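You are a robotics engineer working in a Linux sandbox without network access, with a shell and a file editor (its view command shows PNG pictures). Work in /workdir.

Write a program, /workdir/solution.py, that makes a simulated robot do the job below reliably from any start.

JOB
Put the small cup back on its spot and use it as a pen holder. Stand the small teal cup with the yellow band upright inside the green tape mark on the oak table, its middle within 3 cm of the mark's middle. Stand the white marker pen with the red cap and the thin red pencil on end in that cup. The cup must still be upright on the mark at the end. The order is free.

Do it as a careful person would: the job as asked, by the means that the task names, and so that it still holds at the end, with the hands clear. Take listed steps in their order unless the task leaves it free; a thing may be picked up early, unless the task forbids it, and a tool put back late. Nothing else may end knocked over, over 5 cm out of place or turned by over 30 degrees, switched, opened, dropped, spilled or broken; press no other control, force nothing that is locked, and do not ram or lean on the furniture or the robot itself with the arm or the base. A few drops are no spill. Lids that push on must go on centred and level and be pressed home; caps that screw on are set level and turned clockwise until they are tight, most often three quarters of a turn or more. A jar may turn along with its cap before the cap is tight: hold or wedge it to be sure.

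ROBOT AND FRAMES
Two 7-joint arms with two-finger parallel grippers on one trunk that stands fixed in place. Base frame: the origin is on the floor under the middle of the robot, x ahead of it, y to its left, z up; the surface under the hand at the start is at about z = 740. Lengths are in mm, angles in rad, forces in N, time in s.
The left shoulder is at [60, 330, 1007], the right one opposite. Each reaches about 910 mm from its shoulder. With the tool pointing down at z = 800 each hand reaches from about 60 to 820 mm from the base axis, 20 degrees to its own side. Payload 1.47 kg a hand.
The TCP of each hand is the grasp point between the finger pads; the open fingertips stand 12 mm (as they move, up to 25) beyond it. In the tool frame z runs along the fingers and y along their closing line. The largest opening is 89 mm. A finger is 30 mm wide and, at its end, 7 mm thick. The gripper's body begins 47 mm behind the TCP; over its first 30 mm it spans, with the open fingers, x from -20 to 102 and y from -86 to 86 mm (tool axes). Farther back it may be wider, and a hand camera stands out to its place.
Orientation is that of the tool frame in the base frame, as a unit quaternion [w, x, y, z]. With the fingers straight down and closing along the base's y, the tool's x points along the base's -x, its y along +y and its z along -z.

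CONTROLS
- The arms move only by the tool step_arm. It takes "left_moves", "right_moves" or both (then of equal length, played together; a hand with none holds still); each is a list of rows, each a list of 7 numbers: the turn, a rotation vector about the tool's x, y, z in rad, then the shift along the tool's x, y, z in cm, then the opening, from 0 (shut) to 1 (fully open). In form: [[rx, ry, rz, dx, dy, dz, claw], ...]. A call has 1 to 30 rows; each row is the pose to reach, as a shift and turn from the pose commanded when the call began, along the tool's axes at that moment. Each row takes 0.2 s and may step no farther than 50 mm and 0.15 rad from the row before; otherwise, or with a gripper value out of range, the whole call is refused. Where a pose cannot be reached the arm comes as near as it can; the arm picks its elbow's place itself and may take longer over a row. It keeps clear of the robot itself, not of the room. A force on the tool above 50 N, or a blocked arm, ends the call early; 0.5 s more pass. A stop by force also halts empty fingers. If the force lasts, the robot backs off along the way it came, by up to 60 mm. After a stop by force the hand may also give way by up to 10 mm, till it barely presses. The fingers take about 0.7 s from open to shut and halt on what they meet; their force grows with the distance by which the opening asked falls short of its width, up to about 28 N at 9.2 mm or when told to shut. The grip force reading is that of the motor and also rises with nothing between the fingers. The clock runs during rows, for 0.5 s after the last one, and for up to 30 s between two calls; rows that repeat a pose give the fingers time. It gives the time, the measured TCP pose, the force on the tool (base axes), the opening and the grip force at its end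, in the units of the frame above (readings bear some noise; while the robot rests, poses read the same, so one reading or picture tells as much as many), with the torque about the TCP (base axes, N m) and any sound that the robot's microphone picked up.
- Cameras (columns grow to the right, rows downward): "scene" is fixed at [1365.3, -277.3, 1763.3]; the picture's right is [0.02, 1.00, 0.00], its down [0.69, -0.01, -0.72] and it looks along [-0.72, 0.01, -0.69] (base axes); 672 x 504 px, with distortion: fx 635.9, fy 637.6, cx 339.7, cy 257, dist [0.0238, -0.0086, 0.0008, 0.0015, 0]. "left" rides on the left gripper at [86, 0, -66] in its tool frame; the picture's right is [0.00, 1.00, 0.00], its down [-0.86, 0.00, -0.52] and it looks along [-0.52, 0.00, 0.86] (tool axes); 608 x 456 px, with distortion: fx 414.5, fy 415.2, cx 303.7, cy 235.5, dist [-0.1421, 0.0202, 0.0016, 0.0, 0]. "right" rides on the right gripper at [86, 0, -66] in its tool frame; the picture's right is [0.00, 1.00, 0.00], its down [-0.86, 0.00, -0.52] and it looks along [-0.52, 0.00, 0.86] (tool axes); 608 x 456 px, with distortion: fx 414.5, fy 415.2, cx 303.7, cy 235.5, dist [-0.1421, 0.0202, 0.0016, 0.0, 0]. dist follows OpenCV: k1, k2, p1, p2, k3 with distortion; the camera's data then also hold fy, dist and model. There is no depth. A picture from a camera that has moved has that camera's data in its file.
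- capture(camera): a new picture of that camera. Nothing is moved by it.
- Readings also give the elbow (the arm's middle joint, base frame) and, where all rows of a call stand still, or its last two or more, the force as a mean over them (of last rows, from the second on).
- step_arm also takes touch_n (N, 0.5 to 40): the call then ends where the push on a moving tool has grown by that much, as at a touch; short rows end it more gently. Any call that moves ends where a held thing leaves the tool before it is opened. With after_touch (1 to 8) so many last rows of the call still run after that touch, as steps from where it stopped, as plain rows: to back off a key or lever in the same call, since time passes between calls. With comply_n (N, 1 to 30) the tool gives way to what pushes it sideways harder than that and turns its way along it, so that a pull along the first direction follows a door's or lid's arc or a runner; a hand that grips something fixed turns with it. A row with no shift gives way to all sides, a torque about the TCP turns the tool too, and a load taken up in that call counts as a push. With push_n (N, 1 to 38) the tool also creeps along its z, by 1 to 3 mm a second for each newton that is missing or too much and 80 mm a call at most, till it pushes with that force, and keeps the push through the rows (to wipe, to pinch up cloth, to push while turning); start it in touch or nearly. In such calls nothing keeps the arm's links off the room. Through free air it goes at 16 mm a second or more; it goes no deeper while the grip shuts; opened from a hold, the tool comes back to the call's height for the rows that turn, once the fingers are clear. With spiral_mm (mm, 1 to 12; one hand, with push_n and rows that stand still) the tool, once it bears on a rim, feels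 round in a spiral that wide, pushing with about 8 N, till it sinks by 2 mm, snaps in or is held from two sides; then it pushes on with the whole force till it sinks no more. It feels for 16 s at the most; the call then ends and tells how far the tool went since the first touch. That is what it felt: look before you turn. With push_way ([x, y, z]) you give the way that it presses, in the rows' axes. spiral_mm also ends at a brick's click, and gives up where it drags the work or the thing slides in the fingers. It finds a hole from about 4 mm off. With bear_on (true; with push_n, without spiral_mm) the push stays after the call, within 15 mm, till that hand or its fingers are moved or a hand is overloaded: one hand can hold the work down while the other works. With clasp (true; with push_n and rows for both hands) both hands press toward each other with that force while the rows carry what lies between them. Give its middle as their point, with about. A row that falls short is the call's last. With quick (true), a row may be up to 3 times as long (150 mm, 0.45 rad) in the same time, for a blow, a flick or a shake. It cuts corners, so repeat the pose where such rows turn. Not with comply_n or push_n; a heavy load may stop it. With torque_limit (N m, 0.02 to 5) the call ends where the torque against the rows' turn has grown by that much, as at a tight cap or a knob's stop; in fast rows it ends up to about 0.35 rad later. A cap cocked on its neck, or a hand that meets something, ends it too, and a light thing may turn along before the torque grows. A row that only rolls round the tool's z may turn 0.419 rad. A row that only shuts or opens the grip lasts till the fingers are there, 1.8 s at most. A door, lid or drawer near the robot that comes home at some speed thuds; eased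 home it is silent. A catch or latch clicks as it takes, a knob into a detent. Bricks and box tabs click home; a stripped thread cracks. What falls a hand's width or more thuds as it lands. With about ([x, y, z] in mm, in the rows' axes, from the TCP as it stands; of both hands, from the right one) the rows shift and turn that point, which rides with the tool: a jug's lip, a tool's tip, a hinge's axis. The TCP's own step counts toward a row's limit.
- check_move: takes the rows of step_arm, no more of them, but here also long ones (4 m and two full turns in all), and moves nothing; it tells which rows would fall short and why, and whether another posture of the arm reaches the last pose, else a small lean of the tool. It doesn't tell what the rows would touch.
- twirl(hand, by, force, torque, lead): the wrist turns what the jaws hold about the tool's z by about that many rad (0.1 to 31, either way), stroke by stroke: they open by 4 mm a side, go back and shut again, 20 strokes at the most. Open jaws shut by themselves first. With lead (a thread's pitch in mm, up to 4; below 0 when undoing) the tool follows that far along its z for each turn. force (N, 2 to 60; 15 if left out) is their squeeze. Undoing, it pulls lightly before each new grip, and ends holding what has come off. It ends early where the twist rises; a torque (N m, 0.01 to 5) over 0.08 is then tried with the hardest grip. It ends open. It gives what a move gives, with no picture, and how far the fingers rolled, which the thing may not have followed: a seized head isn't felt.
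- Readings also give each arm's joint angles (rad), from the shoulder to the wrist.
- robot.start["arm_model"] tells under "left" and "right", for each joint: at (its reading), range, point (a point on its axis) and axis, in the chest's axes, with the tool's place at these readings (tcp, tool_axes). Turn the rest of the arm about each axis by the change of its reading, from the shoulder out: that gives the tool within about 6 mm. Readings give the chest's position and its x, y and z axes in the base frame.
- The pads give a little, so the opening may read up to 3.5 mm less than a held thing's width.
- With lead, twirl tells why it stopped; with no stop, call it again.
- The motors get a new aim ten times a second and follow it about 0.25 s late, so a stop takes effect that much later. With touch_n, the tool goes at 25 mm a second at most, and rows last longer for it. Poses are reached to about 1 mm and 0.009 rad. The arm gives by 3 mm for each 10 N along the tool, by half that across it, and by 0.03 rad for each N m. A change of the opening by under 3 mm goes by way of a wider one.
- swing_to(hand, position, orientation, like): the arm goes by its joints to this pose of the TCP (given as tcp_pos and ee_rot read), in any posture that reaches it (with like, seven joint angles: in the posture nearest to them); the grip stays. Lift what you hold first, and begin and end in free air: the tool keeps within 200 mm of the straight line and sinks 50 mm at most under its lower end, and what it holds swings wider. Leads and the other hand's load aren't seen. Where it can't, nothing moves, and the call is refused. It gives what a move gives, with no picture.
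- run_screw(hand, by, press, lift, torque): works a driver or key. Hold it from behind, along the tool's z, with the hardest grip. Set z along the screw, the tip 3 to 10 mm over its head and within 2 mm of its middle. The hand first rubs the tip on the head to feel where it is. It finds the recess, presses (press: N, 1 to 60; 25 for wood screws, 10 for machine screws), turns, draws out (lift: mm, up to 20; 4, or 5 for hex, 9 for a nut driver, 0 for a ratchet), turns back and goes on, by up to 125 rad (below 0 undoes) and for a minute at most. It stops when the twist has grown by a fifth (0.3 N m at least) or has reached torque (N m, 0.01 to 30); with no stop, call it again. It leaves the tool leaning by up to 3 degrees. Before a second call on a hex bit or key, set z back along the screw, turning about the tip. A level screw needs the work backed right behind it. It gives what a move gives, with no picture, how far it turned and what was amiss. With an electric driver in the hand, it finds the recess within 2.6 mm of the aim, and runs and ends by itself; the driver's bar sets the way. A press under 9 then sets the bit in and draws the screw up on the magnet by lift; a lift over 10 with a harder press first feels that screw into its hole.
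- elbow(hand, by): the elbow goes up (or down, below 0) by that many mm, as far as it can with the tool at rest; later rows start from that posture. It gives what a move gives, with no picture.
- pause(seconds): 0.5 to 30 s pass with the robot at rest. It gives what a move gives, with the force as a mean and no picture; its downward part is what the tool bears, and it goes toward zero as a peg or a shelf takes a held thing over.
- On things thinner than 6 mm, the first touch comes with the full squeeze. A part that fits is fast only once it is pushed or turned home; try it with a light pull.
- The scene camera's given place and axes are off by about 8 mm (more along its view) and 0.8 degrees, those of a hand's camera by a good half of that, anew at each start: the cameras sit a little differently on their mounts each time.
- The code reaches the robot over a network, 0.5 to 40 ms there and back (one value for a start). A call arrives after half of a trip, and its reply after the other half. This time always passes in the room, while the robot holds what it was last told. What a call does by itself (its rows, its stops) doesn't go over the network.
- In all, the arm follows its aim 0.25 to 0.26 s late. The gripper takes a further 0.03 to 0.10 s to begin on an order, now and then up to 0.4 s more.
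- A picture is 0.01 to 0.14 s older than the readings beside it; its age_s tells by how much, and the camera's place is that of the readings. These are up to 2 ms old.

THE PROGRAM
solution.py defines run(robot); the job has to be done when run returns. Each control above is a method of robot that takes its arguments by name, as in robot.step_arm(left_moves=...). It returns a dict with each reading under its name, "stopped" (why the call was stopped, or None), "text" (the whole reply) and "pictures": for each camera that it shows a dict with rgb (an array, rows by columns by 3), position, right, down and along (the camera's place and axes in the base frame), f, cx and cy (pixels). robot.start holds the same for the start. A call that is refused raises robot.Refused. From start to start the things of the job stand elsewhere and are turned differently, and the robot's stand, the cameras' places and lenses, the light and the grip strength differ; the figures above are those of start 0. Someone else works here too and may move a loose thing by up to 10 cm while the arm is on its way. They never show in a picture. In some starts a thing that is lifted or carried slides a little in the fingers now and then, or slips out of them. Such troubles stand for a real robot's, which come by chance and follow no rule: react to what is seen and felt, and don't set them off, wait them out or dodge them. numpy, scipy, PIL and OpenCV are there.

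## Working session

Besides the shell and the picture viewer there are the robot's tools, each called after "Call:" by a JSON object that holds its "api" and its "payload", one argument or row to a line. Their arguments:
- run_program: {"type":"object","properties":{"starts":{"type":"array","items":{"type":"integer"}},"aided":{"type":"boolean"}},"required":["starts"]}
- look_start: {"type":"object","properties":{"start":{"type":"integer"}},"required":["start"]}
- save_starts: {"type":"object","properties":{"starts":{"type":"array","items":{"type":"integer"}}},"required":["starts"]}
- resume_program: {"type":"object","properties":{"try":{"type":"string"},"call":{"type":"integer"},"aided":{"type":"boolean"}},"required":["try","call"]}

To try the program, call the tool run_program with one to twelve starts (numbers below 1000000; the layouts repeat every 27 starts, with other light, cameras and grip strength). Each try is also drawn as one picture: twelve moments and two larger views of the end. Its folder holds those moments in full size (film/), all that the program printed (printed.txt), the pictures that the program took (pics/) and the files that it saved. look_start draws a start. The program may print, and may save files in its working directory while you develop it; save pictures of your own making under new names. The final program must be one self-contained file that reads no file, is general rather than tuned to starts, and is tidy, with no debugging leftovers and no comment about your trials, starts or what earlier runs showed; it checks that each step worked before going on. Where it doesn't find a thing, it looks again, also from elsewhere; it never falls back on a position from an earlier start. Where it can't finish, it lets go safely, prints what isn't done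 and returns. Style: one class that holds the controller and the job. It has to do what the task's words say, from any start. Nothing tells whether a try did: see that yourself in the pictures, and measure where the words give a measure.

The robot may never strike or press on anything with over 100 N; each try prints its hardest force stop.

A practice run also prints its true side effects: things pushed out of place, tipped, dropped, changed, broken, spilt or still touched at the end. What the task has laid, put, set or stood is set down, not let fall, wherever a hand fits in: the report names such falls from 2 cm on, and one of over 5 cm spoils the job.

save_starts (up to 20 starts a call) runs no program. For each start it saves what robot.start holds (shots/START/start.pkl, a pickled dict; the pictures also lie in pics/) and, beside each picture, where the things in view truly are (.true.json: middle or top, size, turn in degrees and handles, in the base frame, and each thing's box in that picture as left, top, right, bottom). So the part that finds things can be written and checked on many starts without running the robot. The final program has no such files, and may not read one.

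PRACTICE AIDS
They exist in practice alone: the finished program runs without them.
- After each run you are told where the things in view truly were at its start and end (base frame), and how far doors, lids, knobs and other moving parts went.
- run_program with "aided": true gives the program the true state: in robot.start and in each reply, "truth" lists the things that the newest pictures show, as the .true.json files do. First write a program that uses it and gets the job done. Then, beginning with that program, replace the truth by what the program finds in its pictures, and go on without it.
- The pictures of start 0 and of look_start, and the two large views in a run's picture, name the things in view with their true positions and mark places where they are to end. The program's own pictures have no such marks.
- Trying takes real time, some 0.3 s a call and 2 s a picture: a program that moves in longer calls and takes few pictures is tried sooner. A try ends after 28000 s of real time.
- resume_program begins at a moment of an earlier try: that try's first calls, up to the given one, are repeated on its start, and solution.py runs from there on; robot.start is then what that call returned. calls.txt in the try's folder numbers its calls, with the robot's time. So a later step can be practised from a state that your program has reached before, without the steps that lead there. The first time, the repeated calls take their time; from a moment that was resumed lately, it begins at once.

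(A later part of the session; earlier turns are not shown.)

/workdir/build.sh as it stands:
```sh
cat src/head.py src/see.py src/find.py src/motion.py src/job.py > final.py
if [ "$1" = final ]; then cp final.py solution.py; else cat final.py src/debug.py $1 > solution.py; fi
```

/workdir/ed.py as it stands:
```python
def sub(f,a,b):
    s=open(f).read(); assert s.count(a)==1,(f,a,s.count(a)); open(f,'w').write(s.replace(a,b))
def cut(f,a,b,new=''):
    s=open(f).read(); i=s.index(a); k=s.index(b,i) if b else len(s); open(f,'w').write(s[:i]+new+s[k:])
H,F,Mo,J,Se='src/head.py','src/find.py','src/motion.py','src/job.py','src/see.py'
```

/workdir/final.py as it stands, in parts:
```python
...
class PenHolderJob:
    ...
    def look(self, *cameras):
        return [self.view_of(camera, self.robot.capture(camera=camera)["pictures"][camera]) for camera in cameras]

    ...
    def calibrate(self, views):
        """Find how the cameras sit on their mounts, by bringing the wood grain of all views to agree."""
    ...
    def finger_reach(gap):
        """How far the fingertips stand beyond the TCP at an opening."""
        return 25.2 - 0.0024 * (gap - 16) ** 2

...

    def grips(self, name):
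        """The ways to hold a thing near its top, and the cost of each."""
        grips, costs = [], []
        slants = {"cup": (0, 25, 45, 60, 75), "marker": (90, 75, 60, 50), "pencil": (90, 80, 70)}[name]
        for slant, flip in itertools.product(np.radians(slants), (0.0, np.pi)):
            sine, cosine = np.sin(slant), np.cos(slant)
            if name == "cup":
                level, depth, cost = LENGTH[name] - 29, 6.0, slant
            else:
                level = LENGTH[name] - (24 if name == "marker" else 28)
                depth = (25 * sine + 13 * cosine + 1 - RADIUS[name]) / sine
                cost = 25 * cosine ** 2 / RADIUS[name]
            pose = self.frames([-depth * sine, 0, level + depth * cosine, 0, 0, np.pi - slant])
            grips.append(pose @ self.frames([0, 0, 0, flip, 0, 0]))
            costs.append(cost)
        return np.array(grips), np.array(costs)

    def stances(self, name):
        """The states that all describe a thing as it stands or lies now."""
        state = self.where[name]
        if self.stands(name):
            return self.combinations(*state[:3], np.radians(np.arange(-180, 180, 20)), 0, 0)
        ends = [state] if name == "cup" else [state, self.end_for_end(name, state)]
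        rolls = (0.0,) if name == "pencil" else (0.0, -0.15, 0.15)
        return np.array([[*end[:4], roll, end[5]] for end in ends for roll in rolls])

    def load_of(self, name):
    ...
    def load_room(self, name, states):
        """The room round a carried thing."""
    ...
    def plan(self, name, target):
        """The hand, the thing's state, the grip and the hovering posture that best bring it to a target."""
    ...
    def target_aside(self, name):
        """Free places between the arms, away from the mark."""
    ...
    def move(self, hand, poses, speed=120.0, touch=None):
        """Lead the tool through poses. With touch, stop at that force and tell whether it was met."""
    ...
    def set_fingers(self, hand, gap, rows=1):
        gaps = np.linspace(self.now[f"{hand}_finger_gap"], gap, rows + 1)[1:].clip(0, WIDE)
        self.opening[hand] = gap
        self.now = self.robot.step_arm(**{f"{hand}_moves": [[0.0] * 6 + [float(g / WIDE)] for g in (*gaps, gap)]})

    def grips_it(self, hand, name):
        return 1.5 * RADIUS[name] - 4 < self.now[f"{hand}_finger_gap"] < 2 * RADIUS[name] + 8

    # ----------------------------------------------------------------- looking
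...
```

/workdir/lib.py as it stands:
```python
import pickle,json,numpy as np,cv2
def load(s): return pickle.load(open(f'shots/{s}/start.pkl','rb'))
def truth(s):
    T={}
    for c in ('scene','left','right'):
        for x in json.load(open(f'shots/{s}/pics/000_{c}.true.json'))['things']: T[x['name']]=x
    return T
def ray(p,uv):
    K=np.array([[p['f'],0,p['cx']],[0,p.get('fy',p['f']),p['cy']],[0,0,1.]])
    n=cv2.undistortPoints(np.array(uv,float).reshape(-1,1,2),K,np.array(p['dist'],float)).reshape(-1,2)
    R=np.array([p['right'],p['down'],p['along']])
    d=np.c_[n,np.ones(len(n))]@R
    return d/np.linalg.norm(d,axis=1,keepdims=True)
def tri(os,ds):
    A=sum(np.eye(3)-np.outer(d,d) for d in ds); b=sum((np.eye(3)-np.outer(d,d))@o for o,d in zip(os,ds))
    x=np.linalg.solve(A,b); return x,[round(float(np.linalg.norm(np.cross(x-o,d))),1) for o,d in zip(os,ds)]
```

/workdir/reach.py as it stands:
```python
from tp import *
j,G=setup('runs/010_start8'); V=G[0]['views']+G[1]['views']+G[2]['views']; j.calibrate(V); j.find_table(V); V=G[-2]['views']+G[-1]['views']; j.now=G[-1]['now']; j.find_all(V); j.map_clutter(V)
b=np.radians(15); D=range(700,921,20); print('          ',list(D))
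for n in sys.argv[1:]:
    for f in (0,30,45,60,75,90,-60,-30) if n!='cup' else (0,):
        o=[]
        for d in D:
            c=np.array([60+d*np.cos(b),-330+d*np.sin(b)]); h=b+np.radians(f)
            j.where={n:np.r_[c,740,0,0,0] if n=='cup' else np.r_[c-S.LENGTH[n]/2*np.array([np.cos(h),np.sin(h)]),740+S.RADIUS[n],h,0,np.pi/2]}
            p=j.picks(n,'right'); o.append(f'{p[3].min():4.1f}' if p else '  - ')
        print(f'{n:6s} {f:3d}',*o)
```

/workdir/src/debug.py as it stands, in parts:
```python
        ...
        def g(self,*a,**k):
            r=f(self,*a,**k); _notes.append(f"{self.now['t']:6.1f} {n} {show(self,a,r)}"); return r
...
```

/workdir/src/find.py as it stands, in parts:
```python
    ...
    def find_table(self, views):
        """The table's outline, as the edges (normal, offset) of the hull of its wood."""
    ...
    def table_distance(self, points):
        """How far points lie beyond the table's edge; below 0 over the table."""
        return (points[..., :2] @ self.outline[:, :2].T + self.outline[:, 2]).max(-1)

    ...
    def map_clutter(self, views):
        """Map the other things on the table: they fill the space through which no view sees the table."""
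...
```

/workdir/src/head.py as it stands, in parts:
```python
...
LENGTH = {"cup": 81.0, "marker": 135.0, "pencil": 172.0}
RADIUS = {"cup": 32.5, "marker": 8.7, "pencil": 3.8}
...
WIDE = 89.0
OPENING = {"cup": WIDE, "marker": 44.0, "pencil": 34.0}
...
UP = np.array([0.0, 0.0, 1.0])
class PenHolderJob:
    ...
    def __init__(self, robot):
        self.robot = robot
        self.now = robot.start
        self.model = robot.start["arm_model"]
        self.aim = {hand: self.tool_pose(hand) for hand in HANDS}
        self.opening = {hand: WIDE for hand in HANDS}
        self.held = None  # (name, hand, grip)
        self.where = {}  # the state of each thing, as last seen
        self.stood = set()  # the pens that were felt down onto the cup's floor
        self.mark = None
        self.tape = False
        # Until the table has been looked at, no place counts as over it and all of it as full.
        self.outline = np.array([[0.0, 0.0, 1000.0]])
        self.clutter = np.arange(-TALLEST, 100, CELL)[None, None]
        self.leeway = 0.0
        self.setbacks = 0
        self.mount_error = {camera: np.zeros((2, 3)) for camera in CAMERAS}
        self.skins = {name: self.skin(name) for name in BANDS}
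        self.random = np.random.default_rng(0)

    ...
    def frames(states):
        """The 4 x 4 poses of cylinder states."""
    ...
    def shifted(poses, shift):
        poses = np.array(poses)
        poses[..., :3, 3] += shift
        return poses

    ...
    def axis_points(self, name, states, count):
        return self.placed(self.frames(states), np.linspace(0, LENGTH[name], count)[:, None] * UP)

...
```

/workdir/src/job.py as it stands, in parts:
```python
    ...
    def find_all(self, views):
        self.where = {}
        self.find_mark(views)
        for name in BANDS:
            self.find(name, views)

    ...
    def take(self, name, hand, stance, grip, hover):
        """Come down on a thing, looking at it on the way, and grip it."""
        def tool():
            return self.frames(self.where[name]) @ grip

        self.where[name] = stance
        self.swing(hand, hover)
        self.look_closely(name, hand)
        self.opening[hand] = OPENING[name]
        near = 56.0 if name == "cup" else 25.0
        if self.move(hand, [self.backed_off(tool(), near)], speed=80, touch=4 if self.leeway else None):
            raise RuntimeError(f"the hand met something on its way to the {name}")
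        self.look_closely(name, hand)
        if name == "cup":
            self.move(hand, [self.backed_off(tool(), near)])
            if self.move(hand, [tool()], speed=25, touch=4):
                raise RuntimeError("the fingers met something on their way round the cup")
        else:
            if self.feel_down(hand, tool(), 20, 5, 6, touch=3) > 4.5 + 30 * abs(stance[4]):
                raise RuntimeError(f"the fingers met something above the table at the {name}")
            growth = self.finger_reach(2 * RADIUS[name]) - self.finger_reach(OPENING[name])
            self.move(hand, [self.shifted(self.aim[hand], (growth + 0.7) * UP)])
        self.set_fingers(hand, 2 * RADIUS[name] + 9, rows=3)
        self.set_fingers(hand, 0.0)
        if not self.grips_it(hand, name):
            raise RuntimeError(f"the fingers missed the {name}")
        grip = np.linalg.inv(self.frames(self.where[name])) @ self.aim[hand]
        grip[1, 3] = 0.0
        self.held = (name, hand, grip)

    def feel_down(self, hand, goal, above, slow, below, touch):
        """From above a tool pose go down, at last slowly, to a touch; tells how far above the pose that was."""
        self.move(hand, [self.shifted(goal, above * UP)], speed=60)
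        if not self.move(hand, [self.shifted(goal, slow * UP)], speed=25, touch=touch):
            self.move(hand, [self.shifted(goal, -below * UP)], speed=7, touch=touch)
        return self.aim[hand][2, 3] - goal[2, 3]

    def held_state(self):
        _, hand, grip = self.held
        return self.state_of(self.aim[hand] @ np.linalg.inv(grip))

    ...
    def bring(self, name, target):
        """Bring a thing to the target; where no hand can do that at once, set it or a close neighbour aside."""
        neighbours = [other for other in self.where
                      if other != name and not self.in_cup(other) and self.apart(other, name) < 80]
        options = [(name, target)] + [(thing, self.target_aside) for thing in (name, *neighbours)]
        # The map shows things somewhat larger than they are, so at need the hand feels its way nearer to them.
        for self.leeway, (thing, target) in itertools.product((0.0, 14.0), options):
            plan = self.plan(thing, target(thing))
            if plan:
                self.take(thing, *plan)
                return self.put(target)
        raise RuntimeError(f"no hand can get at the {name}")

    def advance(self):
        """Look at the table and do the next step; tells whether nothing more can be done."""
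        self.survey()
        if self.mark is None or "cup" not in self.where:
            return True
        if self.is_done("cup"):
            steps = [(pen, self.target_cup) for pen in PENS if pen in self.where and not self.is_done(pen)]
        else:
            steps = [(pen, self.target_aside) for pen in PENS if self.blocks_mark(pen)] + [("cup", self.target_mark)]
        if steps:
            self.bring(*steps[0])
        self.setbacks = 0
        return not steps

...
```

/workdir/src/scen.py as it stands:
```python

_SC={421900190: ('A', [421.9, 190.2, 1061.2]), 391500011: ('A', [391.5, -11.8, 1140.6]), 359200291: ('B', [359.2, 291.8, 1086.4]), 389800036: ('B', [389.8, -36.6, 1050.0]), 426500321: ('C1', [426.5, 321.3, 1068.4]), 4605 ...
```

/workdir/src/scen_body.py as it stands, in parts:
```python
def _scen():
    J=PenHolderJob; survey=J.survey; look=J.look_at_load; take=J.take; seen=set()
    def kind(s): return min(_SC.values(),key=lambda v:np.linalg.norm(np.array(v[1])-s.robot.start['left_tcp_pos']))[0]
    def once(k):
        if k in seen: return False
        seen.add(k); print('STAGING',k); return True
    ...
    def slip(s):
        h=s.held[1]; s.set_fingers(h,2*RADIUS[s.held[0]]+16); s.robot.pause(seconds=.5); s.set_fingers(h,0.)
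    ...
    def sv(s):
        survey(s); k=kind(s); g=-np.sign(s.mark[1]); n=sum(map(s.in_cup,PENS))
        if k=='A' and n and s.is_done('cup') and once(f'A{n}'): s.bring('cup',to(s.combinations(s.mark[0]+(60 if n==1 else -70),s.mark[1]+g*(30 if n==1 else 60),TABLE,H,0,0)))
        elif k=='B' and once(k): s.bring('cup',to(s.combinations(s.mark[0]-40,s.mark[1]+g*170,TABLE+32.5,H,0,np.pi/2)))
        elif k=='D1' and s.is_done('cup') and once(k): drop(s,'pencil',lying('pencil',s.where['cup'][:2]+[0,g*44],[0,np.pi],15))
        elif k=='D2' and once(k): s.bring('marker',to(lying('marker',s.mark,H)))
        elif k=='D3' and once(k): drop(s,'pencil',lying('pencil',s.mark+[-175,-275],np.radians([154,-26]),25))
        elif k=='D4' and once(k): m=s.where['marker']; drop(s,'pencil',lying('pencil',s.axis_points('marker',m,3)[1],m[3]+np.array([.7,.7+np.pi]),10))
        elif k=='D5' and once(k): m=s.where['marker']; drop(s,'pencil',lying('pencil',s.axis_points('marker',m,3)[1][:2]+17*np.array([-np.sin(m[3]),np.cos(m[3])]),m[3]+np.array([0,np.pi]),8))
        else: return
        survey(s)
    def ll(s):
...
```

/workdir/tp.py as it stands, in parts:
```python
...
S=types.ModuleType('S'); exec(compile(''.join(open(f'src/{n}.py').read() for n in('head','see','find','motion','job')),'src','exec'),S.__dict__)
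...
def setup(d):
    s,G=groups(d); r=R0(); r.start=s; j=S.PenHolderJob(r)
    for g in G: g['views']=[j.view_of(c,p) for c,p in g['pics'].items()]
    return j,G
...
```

```bash
cd /workdir && export OMP_NUM_THREADS=1 && python - <<'E'
from ed import *
cut(Mo,'    def grips(self','    def stances','''    def grips(self, name):
        """The ways to hold a thing and the cost of each; at full stretch also by the fingertips or askew."""
        length, radius, choices = LENGTH[name], RADIUS[name], []
        if name == "cup":
            level, depths, slants = (67, (14, 21, 28), (66, 76)) if self.stretch else (52, (6,), (0, 25, 45, 60, 75))
            for depth, slant in itertools.product(depths, np.radians(slants)):
                choices.append((level, 0.0, depth * np.sin(slant), depth * np.cos(slant), slant, slant + depth / 3))
        else:
            slants = (55, 38) if self.stretch else {"marker": (90, 75, 60, 50), "pencil": (90, 80, 70)}[name]
            levels = (length - 30, length / 2) if self.stretch else (length - 31 + 0.8 * radius,)
            skews = (0.0, -0.45, 0.45, -0.8, 0.8) if self.stretch else (0.0,)
            for level, skew, slant in itertools.product(levels, skews, np.radians(slants)):
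                # The fingers' lowest corner stays just over the table.
                height = 25 * np.sin(slant) + 13 * np.cos(slant) + 1 - radius
                offset = 25 * np.cos(slant) - 13 * np.sin(slant) if self.stretch else height / np.tan(slant)
                choices.append((level, skew, height, offset, slant, 25 * np.cos(slant) ** 2 / radius + 6 * abs(skew)))
        grips = [self.frames([0, 0, level, 0, skew, 0]) @ self.frames([-height, 0, offset, 0, 0, np.pi - slant])
                 @ self.frames([0, 0, 0, flip, 0, 0])
                 for level, skew, height, offset, slant, _ in choices for flip in (0.0, np.pi)]
        return np.array(grips), np.repeat([choice[-1] for choice in choices], 2)

    def gap_for(self, name):
        """The opening with which the fingers go round a thing."""
        return min(OPENING[name] + 26 * self.stretch, WIDE)

''')
for f in (Mo,J):
    s=open(f).read().replace('OPENING[name]','self.gap_for(name)').replace('min(self.gap_for(name) + 26','min(OPENING[name] + 26'); open(f,'w').write(s)
sub(Mo,'''< 2 * RADIUS[name] + 8
''','''< 2 * RADIUS[name] + 8 + 30 * self.stretch
''')
sub(H,'        self.leeway = 0.0\n','        self.leeway = 0.0\n        self.stretch = False\n')
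cut(J,'            if self.feel_down(hand, tool(), 20','        self.set_fingers(hand, 2 * R','''            growth = -tool()[2, 2] * (self.finger_reach(2 * RADIUS[name]) - self.finger_reach(self.gap_for(name)))
            if self.feel_down(hand, tool(), 20, 5, 5 + growth, touch=3) > 4.5 + 30 * abs(stance[4]):
                raise RuntimeError(f"the fingers met something above the table at the {name}")
            self.move(hand, [self.shifted(self.aim[hand], (growth + 0.7) * UP)])
''')
sub(J,'''        grip = np.linalg.inv(self.frames(self.where[name])) @ self.aim[hand]
        grip[1, 3] = 0.0
        self.held = (name, hand, grip)
''','''        made = np.linalg.inv(self.frames(self.where[name])) @ self.aim[hand]
        made[1, 3] = grip[1, 3]  # the fingers centre what they grip
        self.held = (name, hand, made)
''')
cut(J,'        options = [(name, target)]','            plan = self.plan(thing','''        moves = [(name, target)] + [(thing, self.target_aside) for thing in (name, *neighbours)]
        # The map shows things somewhat larger than they are, so at need the hand feels its way nearer to them.
        options = [(*move, leeway, False) for leeway in (0.0, 14.0) for move in moves]
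        for thing, target, self.leeway, self.stretch in options + [(name, self.target_aside, 14.0, True)]:
''')
E
sed -i 's/^b=np.radians(15); D=range(700,921,20)/j.stretch=True; b=np.radians(15); D=[*range(800,900,20),*range(900,941,10)]/' reach.py
(python reach.py marker cup > f1.txt & python reach.py pencil > f2.txt; wait; cat f1.txt f2.txt)
cat > mc.py <<'E'
from tp import *
class Got(Exception): pass
D={}
for d in sorted(glob.glob('runs/00[789]*')): D[int(d.split('start')[1])]=d
for s in sorted(D)[int(sys.argv[1])::2]:
    j,G=setup(D[s]); V=G[0]['views']+G[1]['views']+G[2]['views']; j.calibrate(V); j.find_table(V); V=V[3:]; j.now=G[2]['now']; j.find_all(V); j.map_clutter(V); W=dict(j.where); del G
    rng=np.random.default_rng(s); line=[]
    def take(*a): j.last=a
    def put(t): raise Got(t)
    j.take=take; j.put=put
    for n in N:
        o=''
        for a in np.arange(6)*np.pi/3+rng.random():
            j.where=dict(W); j.leeway=0; j.stretch=False
            if n!='cup': j.where['cup']=np.r_[j.mark,740,0,0,0]
            if n=='pencil': j.where['marker']=np.r_[j.mark,746,np.sign(j.mark[1])*rng.uniform(0,1.6),0,.34]
            j.where[n]=W[n]+np.r_[95*np.cos(a),95*np.sin(a),0,rng.normal()*.15*(n!='cup'),0,0]
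            if j.load_room(n,j.where[n])<12 or j.table_distance(j.axis_points(n,j.where[n],3)).max()>-S.RADIUS[n]: o+='_'; continue
            tg=j.target_mark if n=='cup' else j.target_cup
            try: j.bring(n,tg)
            except Got as g: o+='S' if j.stretch else 'L' if j.leeway else 'N' if j.last[0]!=n else '.' if g.args[0]==tg else 'a'
            except RuntimeError: o+='X'; line.append((n,j.axis_points(n,j.where[n],3)[1,:2].round().tolist(),round(np.degrees(j.where[n][3]))))
        line.insert(list(N).index(n),o)
    print(s,*line,flush=True)
E
(timeout 560 python mc.py 0 > f1.txt 2>&1 & timeout 560 python mc.py 1 > f2.txt 2>&1; wait; cat f1.txt f2.txt)
```

```text
           [800, 820, 840, 860, 880, 900, 910, 920, 930, 940]
marker   0  2.8  2.8  2.8  2.9  3.7  4.6  5.3   -    -    - 
marker  30  3.0  3.2  4.0  4.6  6.0  8.5  9.9   -    -    - 
marker  45  3.6  4.9  5.9  7.1  8.1 10.6   -    -    -    - 
marker  60  5.8  6.8  7.5  9.1 10.8 14.8   -    -    -    - 
marker  75  7.8  9.1  9.6 11.4 14.7   -    -    -    -    - 
marker  90  8.2  9.0 11.3   -    -    -    -    -    -    - 
marker -60  4.2  5.1  6.1  7.4  8.7 13.7   -    -    -    - 
marker -30  2.2  2.2  2.3  3.3  4.3  7.4  9.1   -    -    - 
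cup      0  7.3  7.2  7.6  8.6 10.1 15.7   -    -    -    - 
           [800, 820, 840, 860, 880, 900, 910, 920, 930, 940]
pencil   0  3.8  4.0  4.1  4.0  4.2  6.1  6.5  7.0  7.8   - 
pencil  30  4.0  4.2  4.5  5.7  7.1  9.1 10.3 11.5   -    - 
pencil  45  4.8  5.4  7.2  8.2  9.7 11.4 12.9   -    -    - 
pencil  60  7.1  7.6  9.5 10.6 12.3 14.8   -    -    -    - 
pencil  75  9.3 10.1 11.8 13.4   -    -    -    -    -    - 
pencil  90  9.4 11.3   -    -    -    -    -    -    -    - 
pencil -60  5.9  6.1  7.6  9.1 10.6 12.9   -    -    -    - 
pencil -30  3.4  3.4  3.3  3.9  5.8  7.3  9.4 10.4   -    - 
0 ..__.. ...... ._....
2 ..._.. aa...a ___...
4 ..._.. a..... ._.__.
6 _...._ SS...S .___..
8 _S..._ ...... ....._
10 ...... ...... __.__.
13 .._... S..... ..___.
15 ...... a....a ..._..
17 ...... _..... .__.._
19 ...... ...... ..._..
21 ...._. __..._ ......
23 ..___. ...... ___...
25 ...... a....a _.__..
1 _..... ..__.. ......
3 ..__.. ..__.. ......
5 ...... a..... ......
7 ...... ..__.. S_...S
9 __.... ...... .___..
12 ...._. ...... ___...
14 _...._ Sa...S .._._.
16 ___... ...... ._._..
18 _...._ ...... ......
20 ...... ...... ......
22 .__... ...... ..__..
24 ....__ ...... ......
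```

```bash
cd /workdir && export OMP_NUM_THREADS=1 && cat > mk.py <<'E'
from lib import *
def mk(SC): open('src/scen.py','w').write('\n_SC='+repr({s:(v,load(s)['left_tcp_pos']) for s,v in SC.items()})+'\n'); print(list(SC))
E
python - <<'E'
from ed import *; from mk import mk
sub(J,'self.bring(*steps[0])','self.bring(*steps[-1 if self.setbacks > 5 else 0])')
mk({6:'S.8,38,28',13:'S.45,38,21',7:'S.8,55,14',8:'S.8,38,28',11:'S.45,55,21',9:'B',1:'B',15:'D3',25:'D5',18:'A',16:'C3',20:'C4'})
B='src/scen_body.py'
sub(B,"s.mark+[-175,-275],np.radians([154,-26]),25)","s.mark+[-190,-285],np.radians([154,-26]),85)")
sub(B,"        else: return\n","""        elif k[0]=='S' and len(seen)<3:
            n=['marker','pencil','cup'][len(seen)]; once(n); sk,sl,dp=map(float,k[1:].split(',')); s.stretch=True; G,C=s.grips(n)
            m=np.abs(np.hypot(G[:,0,3],G[:,2,3]-67)-dp)<1 if n=='cup' else (np.abs(np.degrees(np.arcsin(G[:,0,2]))-sl)<1)&(np.abs(np.arccos(np.abs(G[:,1,1]).clip(0,1))-sk)<.05)
            s.grips=lambda n:(G[m],C[m]); p=s.plan(n,s.target_aside(n)); del s.grips
            if not p: raise RuntimeError('no staged plan')
            s.take(n,*p); print('gap',s.now[p[0]+'_finger_gap']); s.put(s.target_aside); raise RuntimeError('staged ok')
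        else: return
""")
sub(B,"        look(s)\n","""        if k in('C3','C4') and n==('pencil' if k=='C3' else 'marker') and once(k):
            d=s.held_state()[:2]-s.where['cup'][:2]; a=s.held_state()[3]; s.move(h,[s.shifted(s.aim[h],np.r_[-50*np.array([np.cos(a),np.sin(a)])-d,0])]); slip(s)
        look(s)
""")
E
sh build.sh "src/scen.py src/scen_body.py"; python -c "import solution"
```

```text
[6, 13, 7, 8, 11, 9, 1, 15, 25, 18, 16, 20]
```

Call:
{"api": "run_program", "payload": {
  "starts": [6,13,7,8,11,9,1,15,25,18,16,20],
  "aided": true
}}

```text
start 6: the program ran to its end; ended at 280 s after 190 calls; force stops 0; side effects: none; picture: runs/011_start6/film.png
truly, at the start (base frame, mm): small cup middle [647.0, -115.0, 780.0], turned -26.0 degrees; green tape mark top [617.0, 245.0, 740.0], turned 90.0 degrees; marker pen middle [783.0, -84.0, 749.0], turned 82.0 degrees; pencil middle [430.0, 271.0, 744.0], turned 66.0 degrees; black speaker middle [264.0, 219.0, 802.0], turned -38.0 degrees; cereal bowl middle [330.0, -670.0, 774.0], turned 90.0 degrees; blue wooden block middle [570.0, -600.0, 760.0], turned 87.0 degrees; green wooden block middle [630.0, -700.0, 760.0], turned 121.0 degrees; yellow wooden block middle [520.0, -490.0, 760.0], turned 104.0 degrees; red wooden block middle [620.0, -520.0, 760.0], turned 70.0 degrees; red tomato tub middle [310.0, -480.0, 780.0], turned 120.0 degrees; yellow corn tub middle [620.0, -820.0, 768.0], turned 120.0 degrees; microphone mute button middle [344.0, -40.0, 783.0], slid to -0.0 (shut 0.0, open 2.0); microphone middle [375.0, -55.0, 768.0], turned 154.0 degrees; grey tray middle [380.0, -930.0, 757.0], turned -180.0 degrees
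truly, at the end (base frame, mm): small cup middle [618.0, 245.0, 780.0], turned 34.0 degrees; green tape mark top [617.0, 245.0, 740.0], turned 90.0 degrees; marker pen middle [629.0, 259.0, 810.0], turned -126.0 degrees; pencil middle [622.0, 269.0, 819.0], turned 57.0 degrees
truly, parts that move: microphone mute button slides from 0 (shut) to 2 (open) mm: -0 at the start, -0 to -0 on the way, -0 at the end; speaker volume up button slides from 0 (shut) to 2 (open) mm: -0 at the start, -0 to -0 on the way, -0 at the end; yellow pole clamp slides from -547 (shut) to 514 (open) mm: -0 at the start, -0 to -0 on the way, -0 at the end
STAGING marker
gap 18.0
Setback at 51 s: staged ok
STAGING pencil
gap 7.1
Setback at 99 s: staged ok
STAGING cup
gap 64.2
Setback at 140 s: staged ok
Done: the cup stands on its mark with the marker and the pencil in it.
real 609 cpu 57

start 13: the program ran to its end; ended at 261 s after 190 calls; force stops 0; side effects: none; picture: runs/011_start13/film.png
truly, at the start (base frame, mm): small cup middle [612.0, -138.0, 780.0], turned -115.0 degrees; green tape mark top [617.0, 195.0, 740.0], turned 90.0 degrees; marker pen middle [784.0, -70.0, 749.0], turned -53.0 degrees; pencil middle [406.0, 58.0, 744.0], turned 52.0 degrees; microphone mute button middle [344.0, -90.0, 783.0], slid to -0.0 (shut 0.0, open 2.0); foam windscreen middle [430.0, -133.0, 777.0], turned 154.0 degrees; microphone middle [376.0, -105.0, 768.0], turned 154.0 degrees; black speaker middle [264.0, 169.0, 802.0], turned -38.0 degrees
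truly, at the end (base frame, mm): small cup middle [617.0, 192.0, 780.0], turned -61.0 degrees; green tape mark top [617.0, 195.0, 740.0], turned 90.0 degrees; marker pen middle [625.0, 207.0, 810.0], turned -133.0 degrees; pencil middle [639.0, 203.0, 819.0], turned 50.0 degrees
truly, parts that move: microphone mute button slides from 0 (shut) to 2 (open) mm: -0 at the start, -0 to -0 on the way, -0 at the end; speaker volume up button slides from 0 (shut) to 2 (open) mm: -0 at the start, -0 to -0 on the way, -0 at the end
STAGING marker
gap 16.8
Setback at 45 s: staged ok
STAGING pencil
gap 6.8
Setback at 85 s: staged ok
STAGING cup
gap 64.7
Setback at 124 s: staged ok
Done: the cup stands on its mark with the marker and the pencil in it.
real 533 cpu 58

start 7: the program ran to its end; ended at 242 s after 176 calls; force stops 0; side effects: none; picture: runs/011_start7/film.png
truly, at the start (base frame, mm): small cup middle [582.0, -298.0, 780.0], turned -74.0 degrees; green tape mark top [583.0, -394.0, 740.0], turned -90.0 degrees; marker pen middle [306.0, -188.0, 749.0], turned -59.0 degrees; pencil middle [730.0, -266.0, 744.0], turned -69.0 degrees
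truly, at the end (base frame, mm): small cup middle [582.0, -392.0, 780.0], turned -33.0 degrees; green tape mark top [583.0, -394.0, 740.0], turned -90.0 degrees; marker pen middle [593.0, -405.0, 811.0], turned 132.0 degrees; pencil middle [604.0, -401.0, 818.0], turned 128.0 degrees
truly, parts that move: microphone mute button slides from 0 (shut) to 2 (open) mm: -0 at the start, -0 to -0 on the way, -0 at the end; yellow pole clamp slides from -547 (shut) to 514 (open) mm: -0 at the start, -0 to -0 on the way, -0 at the end
STAGING marker
Setback at 23 s: the marker is no longer where it was
STAGING pencil
Setback at 52 s: the fingers missed the pencil
STAGING cup
gap 64.9
Setback at 94 s: staged ok
Done: the cup stands on its mark with the marker and the pencil in it.
real 550 cpu 56

start 8: the program ran to its end; ended at 251 s after 181 calls; force stops 0; side effects: none; picture: runs/011_start8/film.png
truly, at the start (base frame, mm): small cup middle [883.0, -70.0, 780.0], turned -77.0 degrees; green tape mark top [617.0, 195.0, 740.0], turned 90.0 degrees; marker pen middle [637.0, -79.0, 749.0], turned -113.0 degrees; pencil middle [474.0, 148.0, 744.0], turned 82.0 degrees; foam windscreen middle [430.0, -133.0, 777.0], turned 154.0 degrees; microphone middle [376.0, -105.0, 768.0], turned 154.0 degrees; microphone mute button middle [344.0, -90.0, 783.0], slid to -0.0 (shut 0.0, open 2.0); black speaker middle [264.0, 169.0, 802.0], turned -38.0 degrees; red tomato tub middle [310.0, -530.0, 780.0], turned 120.0 degrees
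truly, at the end (base frame, mm): small cup middle [615.0, 191.0, 780.0], turned -101.0 degrees; green tape mark top [617.0, 195.0, 740.0], turned 90.0 degrees; marker pen middle [627.0, 203.0, 811.0], turned 47.0 degrees; pencil middle [639.0, 199.0, 820.0], turned 48.0 degrees
truly, parts that move: microphone mute button slides from 0 (shut) to 2 (open) mm: -0 at the start, -0 to -0 on the way, -0 at the end; speaker volume up button slides from 0 (shut) to 2 (open) mm: -0 at the start, -0 to -0 on the way, -0 at the end; yellow pole clamp slides from -547 (shut) to 514 (open) mm: -0 at the start, -0 to -0 on the way, -0 at the end
STAGING marker
gap 16.9
Setback at 47 s: staged ok
STAGING pencil
Setback at 69 s: the pencil is no longer where it was
STAGING cup
gap 64.6
Setback at 112 s: staged ok
Done: the cup stands on its mark with the marker and the pencil in it.
real 547 cpu 56

start 11: the program ran to its end; ended at 250 s after 176 calls; force stops 0; side effects: none; picture: runs/011_start11/film.png
truly, at the start (base frame, mm): small cup middle [625.0, 82.0, 780.0], turned -32.0 degrees; green tape mark top [617.0, 244.0, 740.0], turned 90.0 degrees; marker pen middle [711.0, -251.0, 749.0], turned 6.0 degrees; pencil middle [669.0, -67.0, 744.0], turned -77.0 degrees; black speaker middle [264.0, 219.0, 802.0], turned -38.0 degrees; microphone mute button middle [344.0, -40.0, 783.0], slid to -0.0 (shut 0.0, open 2.0); foam windscreen middle [430.0, -83.0, 777.0], turned 154.0 degrees; microphone middle [375.0, -56.0, 768.0], turned 154.0 degrees
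truly, at the end (base frame, mm): small cup middle [616.0, 240.0, 780.0], turned 31.0 degrees; marker pen middle [619.0, 251.0, 807.0], turned -109.0 degrees; pencil middle [611.0, 265.0, 819.0], turned -113.0 degrees
truly, parts that move: microphone mute button slides from 0 (shut) to 2 (open) mm: -0 at the start, -0 to -0 on the way, -0 at the end; speaker volume up button slides from 0 (shut) to 2 (open) mm: -0 at the start, -0 to -0 on the way, -0 at the end
STAGING marker
gap 16.8
Setback at 47 s: staged ok
STAGING pencil
gap 7.0
Setback at 88 s: staged ok
STAGING cup
Setback at 110 s: the cup is no longer where it was
Done: the cup stands on its mark with the marker and the pencil in it.
real 512 cpu 57

start 9: the program ran to its end; ended at 186 s after 128 calls; force stops 0; side effects: none; picture: runs/011_start9/film.png
truly, at the start (base frame, mm): small cup middle [596.0, 269.0, 780.0], turned 164.0 degrees; green tape mark top [617.0, 195.0, 740.0], turned 90.0 degrees; marker pen middle [737.0, -239.0, 749.0], turned -24.0 degrees; pencil middle [386.0, 69.0, 744.0], turned -59.0 degrees; black speaker middle [264.0, 169.0, 802.0], turned -38.0 degrees; microphone mute button middle [344.0, -90.0, 783.0], slid to -0.0 (shut 0.0, open 2.0); foam windscreen middle [430.0, -133.0, 777.0], turned 154.0 degrees; microphone middle [376.0, -105.0, 768.0], turned 154.0 degrees
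truly, at the end (base frame, mm): small cup middle [615.0, 191.0, 780.0], turned -178.0 degrees; marker pen middle [621.0, 206.0, 811.0], turned -120.0 degrees; pencil middle [635.0, 204.0, 819.0], turned 60.0 degrees
truly, parts that move: microphone mute button slides from 0 (shut) to 2 (open) mm: -0 at the start, -0 to -0 on the way, -0 at the end; speaker volume up button slides from 0 (shut) to 2 (open) mm: -0 at the start, -0 to -0 on the way, -0 at the end; speaker volume down button slides from 0 (shut) to 2 (open) mm: -0 at the start, -0 to -0 on the way, -0 at the end; speaker power button slides from 0 (shut) to 2 (open) mm: -0 at the start, -0 to -0 on the way, -0 at the end
STAGING B
Done: the cup stands on its mark with the marker and the pencil in it.
real 417 cpu 37

start 1: the program ran to its end; ended at 173 s after 118 calls; force stops 0; side effects: none; picture: runs/011_start1/film.png
truly, at the start (base frame, mm): small cup middle [375.0, -177.0, 780.0], turned -15.0 degrees; green tape mark top [583.0, -395.0, 740.0], turned -90.0 degrees; marker pen middle [329.0, 16.0, 749.0], turned -122.0 degrees; pencil middle [523.0, -133.0, 744.0], turned -44.0 degrees; foam windscreen middle [770.0, -67.0, 777.0], turned -26.0 degrees
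truly, at the end (base frame, mm): small cup middle [585.0, -392.0, 780.0], turned -17.0 degrees; green tape mark top [583.0, -395.0, 740.0], turned -90.0 degrees; marker pen middle [592.0, -408.0, 811.0], turned -51.0 degrees; pencil middle [606.0, -403.0, 818.0], turned 123.0 degrees
truly, parts that move: yellow pole clamp slides from -547 (shut) to 514 (open) mm: -0 at the start, -0 to -0 on the way, -0 at the end; clamp thumb screw turns from 0 (shut) to 180 (open) degrees: 0 at the start, 0 to 0 on the way, 0 at the end; microphone mute button slides from 0 (shut) to 2 (open) mm: -0 at the start, -0 to -0 on the way, -0 at the end
STAGING B
Setback at 25 s: the cup is no longer where it was
Done: the cup stands on its mark with the marker and the pencil in it.
real 410 cpu 43

start 15: the program ran to its end; ended at 187 s after 134 calls; force stops 0; side effects: none; picture: runs/011_start15/film.png
truly, at the start (base frame, mm): small cup middle [673.0, 172.0, 780.0], turned 48.0 degrees; green tape mark top [617.0, 194.0, 740.0], turned 90.0 degrees; marker pen middle [754.0, -69.0, 749.0], turned -154.0 degrees; pencil middle [430.0, 133.0, 744.0], turned 140.0 degrees; foam windscreen middle [430.0, -133.0, 777.0], turned 154.0 degrees; black speaker middle [264.0, 169.0, 802.0], turned -38.0 degrees; microphone middle [375.0, -106.0, 768.0], turned 154.0 degrees; microphone mute button middle [344.0, -90.0, 783.0], slid to -0.0 (shut 0.0, open 2.0)
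truly, at the end (base frame, mm): small cup middle [605.0, 196.0, 780.0], turned 48.0 degrees; green tape mark top [617.0, 194.0, 740.0], turned 90.0 degrees; marker pen middle [622.0, 196.0, 811.0], turned -1.0 degrees; pencil middle [613.0, 218.0, 817.0], turned 57.0 degrees
truly, parts that move: microphone mute button slides from 0 (shut) to 2 (open) mm: -0 at the start, -0 to -0 on the way, -0 at the end; speaker volume up button slides from 0 (shut) to 2 (open) mm: -0 at the start, -0 to -0 on the way, -0 at the end
STAGING D3
Setback at 44 s: the pencil has left the fingers
Done: the cup stands on its mark with the marker and the pencil in it.
real 447 cpu 40

start 25: the program crashed; ended at 12 s after 10 calls; force stops 0; side effects: none; picture: runs/011_start25/film.png
truly, at the start (base frame, mm): small cup middle [687.0, -101.0, 780.0], turned 95.0 degrees; green tape mark top [617.0, 194.0, 740.0], turned 90.0 degrees; marker pen middle [791.0, -236.0, 749.0], turned 40.0 degrees; pencil middle [428.0, 127.0, 744.0], turned -175.0 degrees; black speaker middle [264.0, 169.0, 802.0], turned -38.0 degrees; microphone mute button middle [344.0, -90.0, 783.0], slid to -0.0 (shut 0.0, open 2.0); foam windscreen middle [430.0, -133.0, 777.0], turned 154.0 degrees; microphone middle [375.0, -106.0, 768.0], turned 154.0 degrees
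truly, at the end (base frame, mm): small cup middle [687.0, -101.0, 780.0], turned 95.0 degrees; green tape mark top [617.0, 194.0, 740.0], turned 90.0 degrees; marker pen middle [791.0, -236.0, 749.0], turned 40.0 degrees; pencil middle [428.0, 127.0, 744.0], turned -175.0 degrees
truly, parts that move: microphone mute button slides from 0 (shut) to 2 (open) mm: -0 at the start, -0 to -0 on the way, -0 at the end; speaker volume up button slides from 0 (shut) to 2 (open) mm: -0 at the start, -0 to -0 on the way, -0 at the end
STAGING D5
real 39 cpu 8
Traceback (most recent call last):
  File "solution.py", line 1101, in run
    try: _run(Proxy())
         ~~~~^^^^^^^^^
  File "solution.py", line 1072, in run
    PenHolderJob(robot).run()
    ~~~~~~~~~~~~~~~~~~~~~~~^^
  File "solution.py", line 1057, in run
    went_through, finished = self.attempt(self.advance)
                             ~~~~~~~~~~~~^^^^^^^^^^^^^^
  File "solution.py", line 1043, in attempt
    return True, action(*arguments)
                 ~~~~~~^^^^^^^^^^^^
  File "solution.py", line 1028, in advance
    self.survey()
    ~~~~~~~~~~~^^
  File "solution.py", line 1127, in sv
    elif k=='D5' and once(k): m=s.where['marker']; drop(s,'pencil',lying('pencil',s.axis_points('marker',m,3)[1][:2]+17*np.array([-np.sin(m[3]),np.cos(m[3])]),m[3]+np.array([0,np.pi]),8))
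                                                   ~~~~^^^^^^^^^^^^^^^^^^^^^^^^^^^^^^^^^^^^^^^^^^^^^^^^^^^^^^^^^^^^^^^^^^^^^^^^^^^^^^^^^^^^^^^^^^^^^^^^^^^^^^^^^^^^^^^^^^^^^^^^^^^^^^^^^^^^
  File "solution.py", line 1118, in drop
    s.take(n,*s.plan(n,to(goals)(n))); s.carry(to(goals)); slip(s); s.move(s.held[1],[s.shifted(s.aim[s.held[1]],UP)])
    ~~~~~~^^^^^^^^^^^^^^^^^^^^^^^^^^^
TypeError: Value after * must be an iterable, not NoneType

start 18: the program ran to its end; ended at 309 s after 222 calls; force stops 0; side effects: none; picture: runs/011_start18/film.png
truly, at the start (base frame, mm): small cup middle [629.0, -89.0, 780.0], turned -136.0 degrees; green tape mark top [617.0, 194.0, 740.0], turned 90.0 degrees; marker pen middle [714.0, -88.0, 749.0], turned -97.0 degrees; pencil middle [476.0, 53.0, 744.0], turned -18.0 degrees; speaker volume up button middle [239.0, 137.0, 838.0], slid to -0.0 (shut 0.0, open 2.0); black speaker middle [264.0, 169.0, 802.0], turned -38.0 degrees; speaker play button middle [239.0, 137.0, 816.0], slid to -0.0 (shut 0.0, open 2.0); speaker volume down button middle [239.0, 137.0, 794.0], slid to -0.0 (shut 0.0, open 2.0); speaker power button middle [239.0, 137.0, 772.0], slid to -0.0 (shut 0.0, open 2.0); microphone mute button middle [344.0, -90.0, 783.0], slid to -0.0 (shut 0.0, open 2.0); foam windscreen middle [430.0, -133.0, 777.0], turned 154.0 degrees; microphone middle [375.0, -106.0, 768.0], turned 154.0 degrees
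truly, at the end (base frame, mm): small cup middle [616.0, 192.0, 780.0], turned -79.0 degrees; green tape mark top [617.0, 194.0, 740.0], turned 90.0 degrees; marker pen middle [616.0, 208.0, 810.0], turned -107.0 degrees; pencil middle [630.0, 210.0, 817.0], turned -105.0 degrees
truly, parts that move: speaker volume up button slides from 0 (shut) to 2 (open) mm: -0 at the start, -0 to -0 on the way, -0 at the end; speaker play button slides from 0 (shut) to 2 (open) mm: -0 at the start, -0 to -0 on the way, -0 at the end; speaker volume down button slides from 0 (shut) to 2 (open) mm: -0 at the start, -0 to -0 on the way, -0 at the end; speaker power button slides from 0 (shut) to 2 (open) mm: -0 at the start, -0 to -0 on the way, -0 at the end; microphone mute button slides from 0 (shut) to 2 (open) mm: -0 at the start, -0 to -0 on the way, -0 at the end
Setback at 25 s: the cup is no longer where it was
STAGING A1
STAGING A2
Done: the cup stands on its mark with the marker and the pencil in it.
real 649 cpu 74

start 16: the program ran to its end; ended at 208 s after 153 calls; force stops 0; side effects: none; picture: runs/011_start16/film.png
truly, at the start (base frame, mm): small cup middle [595.0, 286.0, 780.0], turned 97.0 degrees; green tape mark top [617.0, 195.0, 740.0], turned 90.0 degrees; marker pen middle [635.0, -238.0, 749.0], turned -110.0 degrees; pencil middle [430.0, 197.0, 744.0], turned 115.0 degrees; foam windscreen middle [430.0, -133.0, 777.0], turned 154.0 degrees; microphone mute button middle [344.0, -90.0, 783.0], slid to -0.0 (shut 0.0, open 2.0); microphone middle [376.0, -105.0, 768.0], turned 154.0 degrees; black speaker middle [264.0, 169.0, 802.0], turned -38.0 degrees
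truly, at the end (base frame, mm): small cup middle [616.0, 192.0, 780.0], turned 137.0 degrees; marker pen middle [613.0, 209.0, 811.0], turned -89.0 degrees; pencil middle [629.0, 211.0, 818.0], turned 78.0 degrees
truly, parts that move: microphone mute button slides from 0 (shut) to 2 (open) mm: -0 at the start, -0 to -0 on the way, -0 at the end; speaker volume up button slides from 0 (shut) to 2 (open) mm: -0 at the start, -0 to -0 on the way, -0 at the end; speaker power button slides from 0 (shut) to 2 (open) mm: -0 at the start, -0 to -0 on the way, -0 at the end
Setback at 22 s: the cup is no longer where it was
STAGING C3
Setback at 145 s: the pencil has left the fingers
Done: the cup stands on its mark with the marker and the pencil in it.
real 458 cpu 48

start 20: the program ran to its end; ended at 193 s after 139 calls; force stops 0; side effects: none; picture: runs/011_start20/film.png
truly, at the start (base frame, mm): small cup middle [574.0, 191.0, 780.0], turned 8.0 degrees; green tape mark top [617.0, 195.0, 740.0], turned 90.0 degrees; marker pen middle [683.0, -209.0, 749.0], turned 90.0 degrees; pencil middle [699.0, 33.0, 744.0], turned -148.0 degrees; foam windscreen middle [430.0, -133.0, 777.0], turned 154.0 degrees; microphone middle [376.0, -105.0, 768.0], turned 154.0 degrees; microphone mute button middle [344.0, -90.0, 783.0], slid to -0.0 (shut 0.0, open 2.0); black speaker middle [264.0, 169.0, 802.0], turned -38.0 degrees
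truly, at the end (base frame, mm): small cup middle [622.0, 195.0, 780.0], turned 29.0 degrees; green tape mark top [617.0, 195.0, 740.0], turned 90.0 degrees; marker pen middle [635.0, 207.0, 811.0], turned -121.0 degrees; pencil middle [625.0, 218.0, 819.0], turned 60.0 degrees
truly, parts that move: microphone mute button slides from 0 (shut) to 2 (open) mm: -0 at the start, -0 to -0 on the way, -0 at the end; speaker volume up button slides from 0 (shut) to 2 (open) mm: -0 at the start, -0 to -0 on the way, -0 at the end
STAGING C4
Setback at 84 s: the marker has left the fingers
Done: the cup stands on its mark with the marker and the pencil in it.
real 454 cpu 42
```

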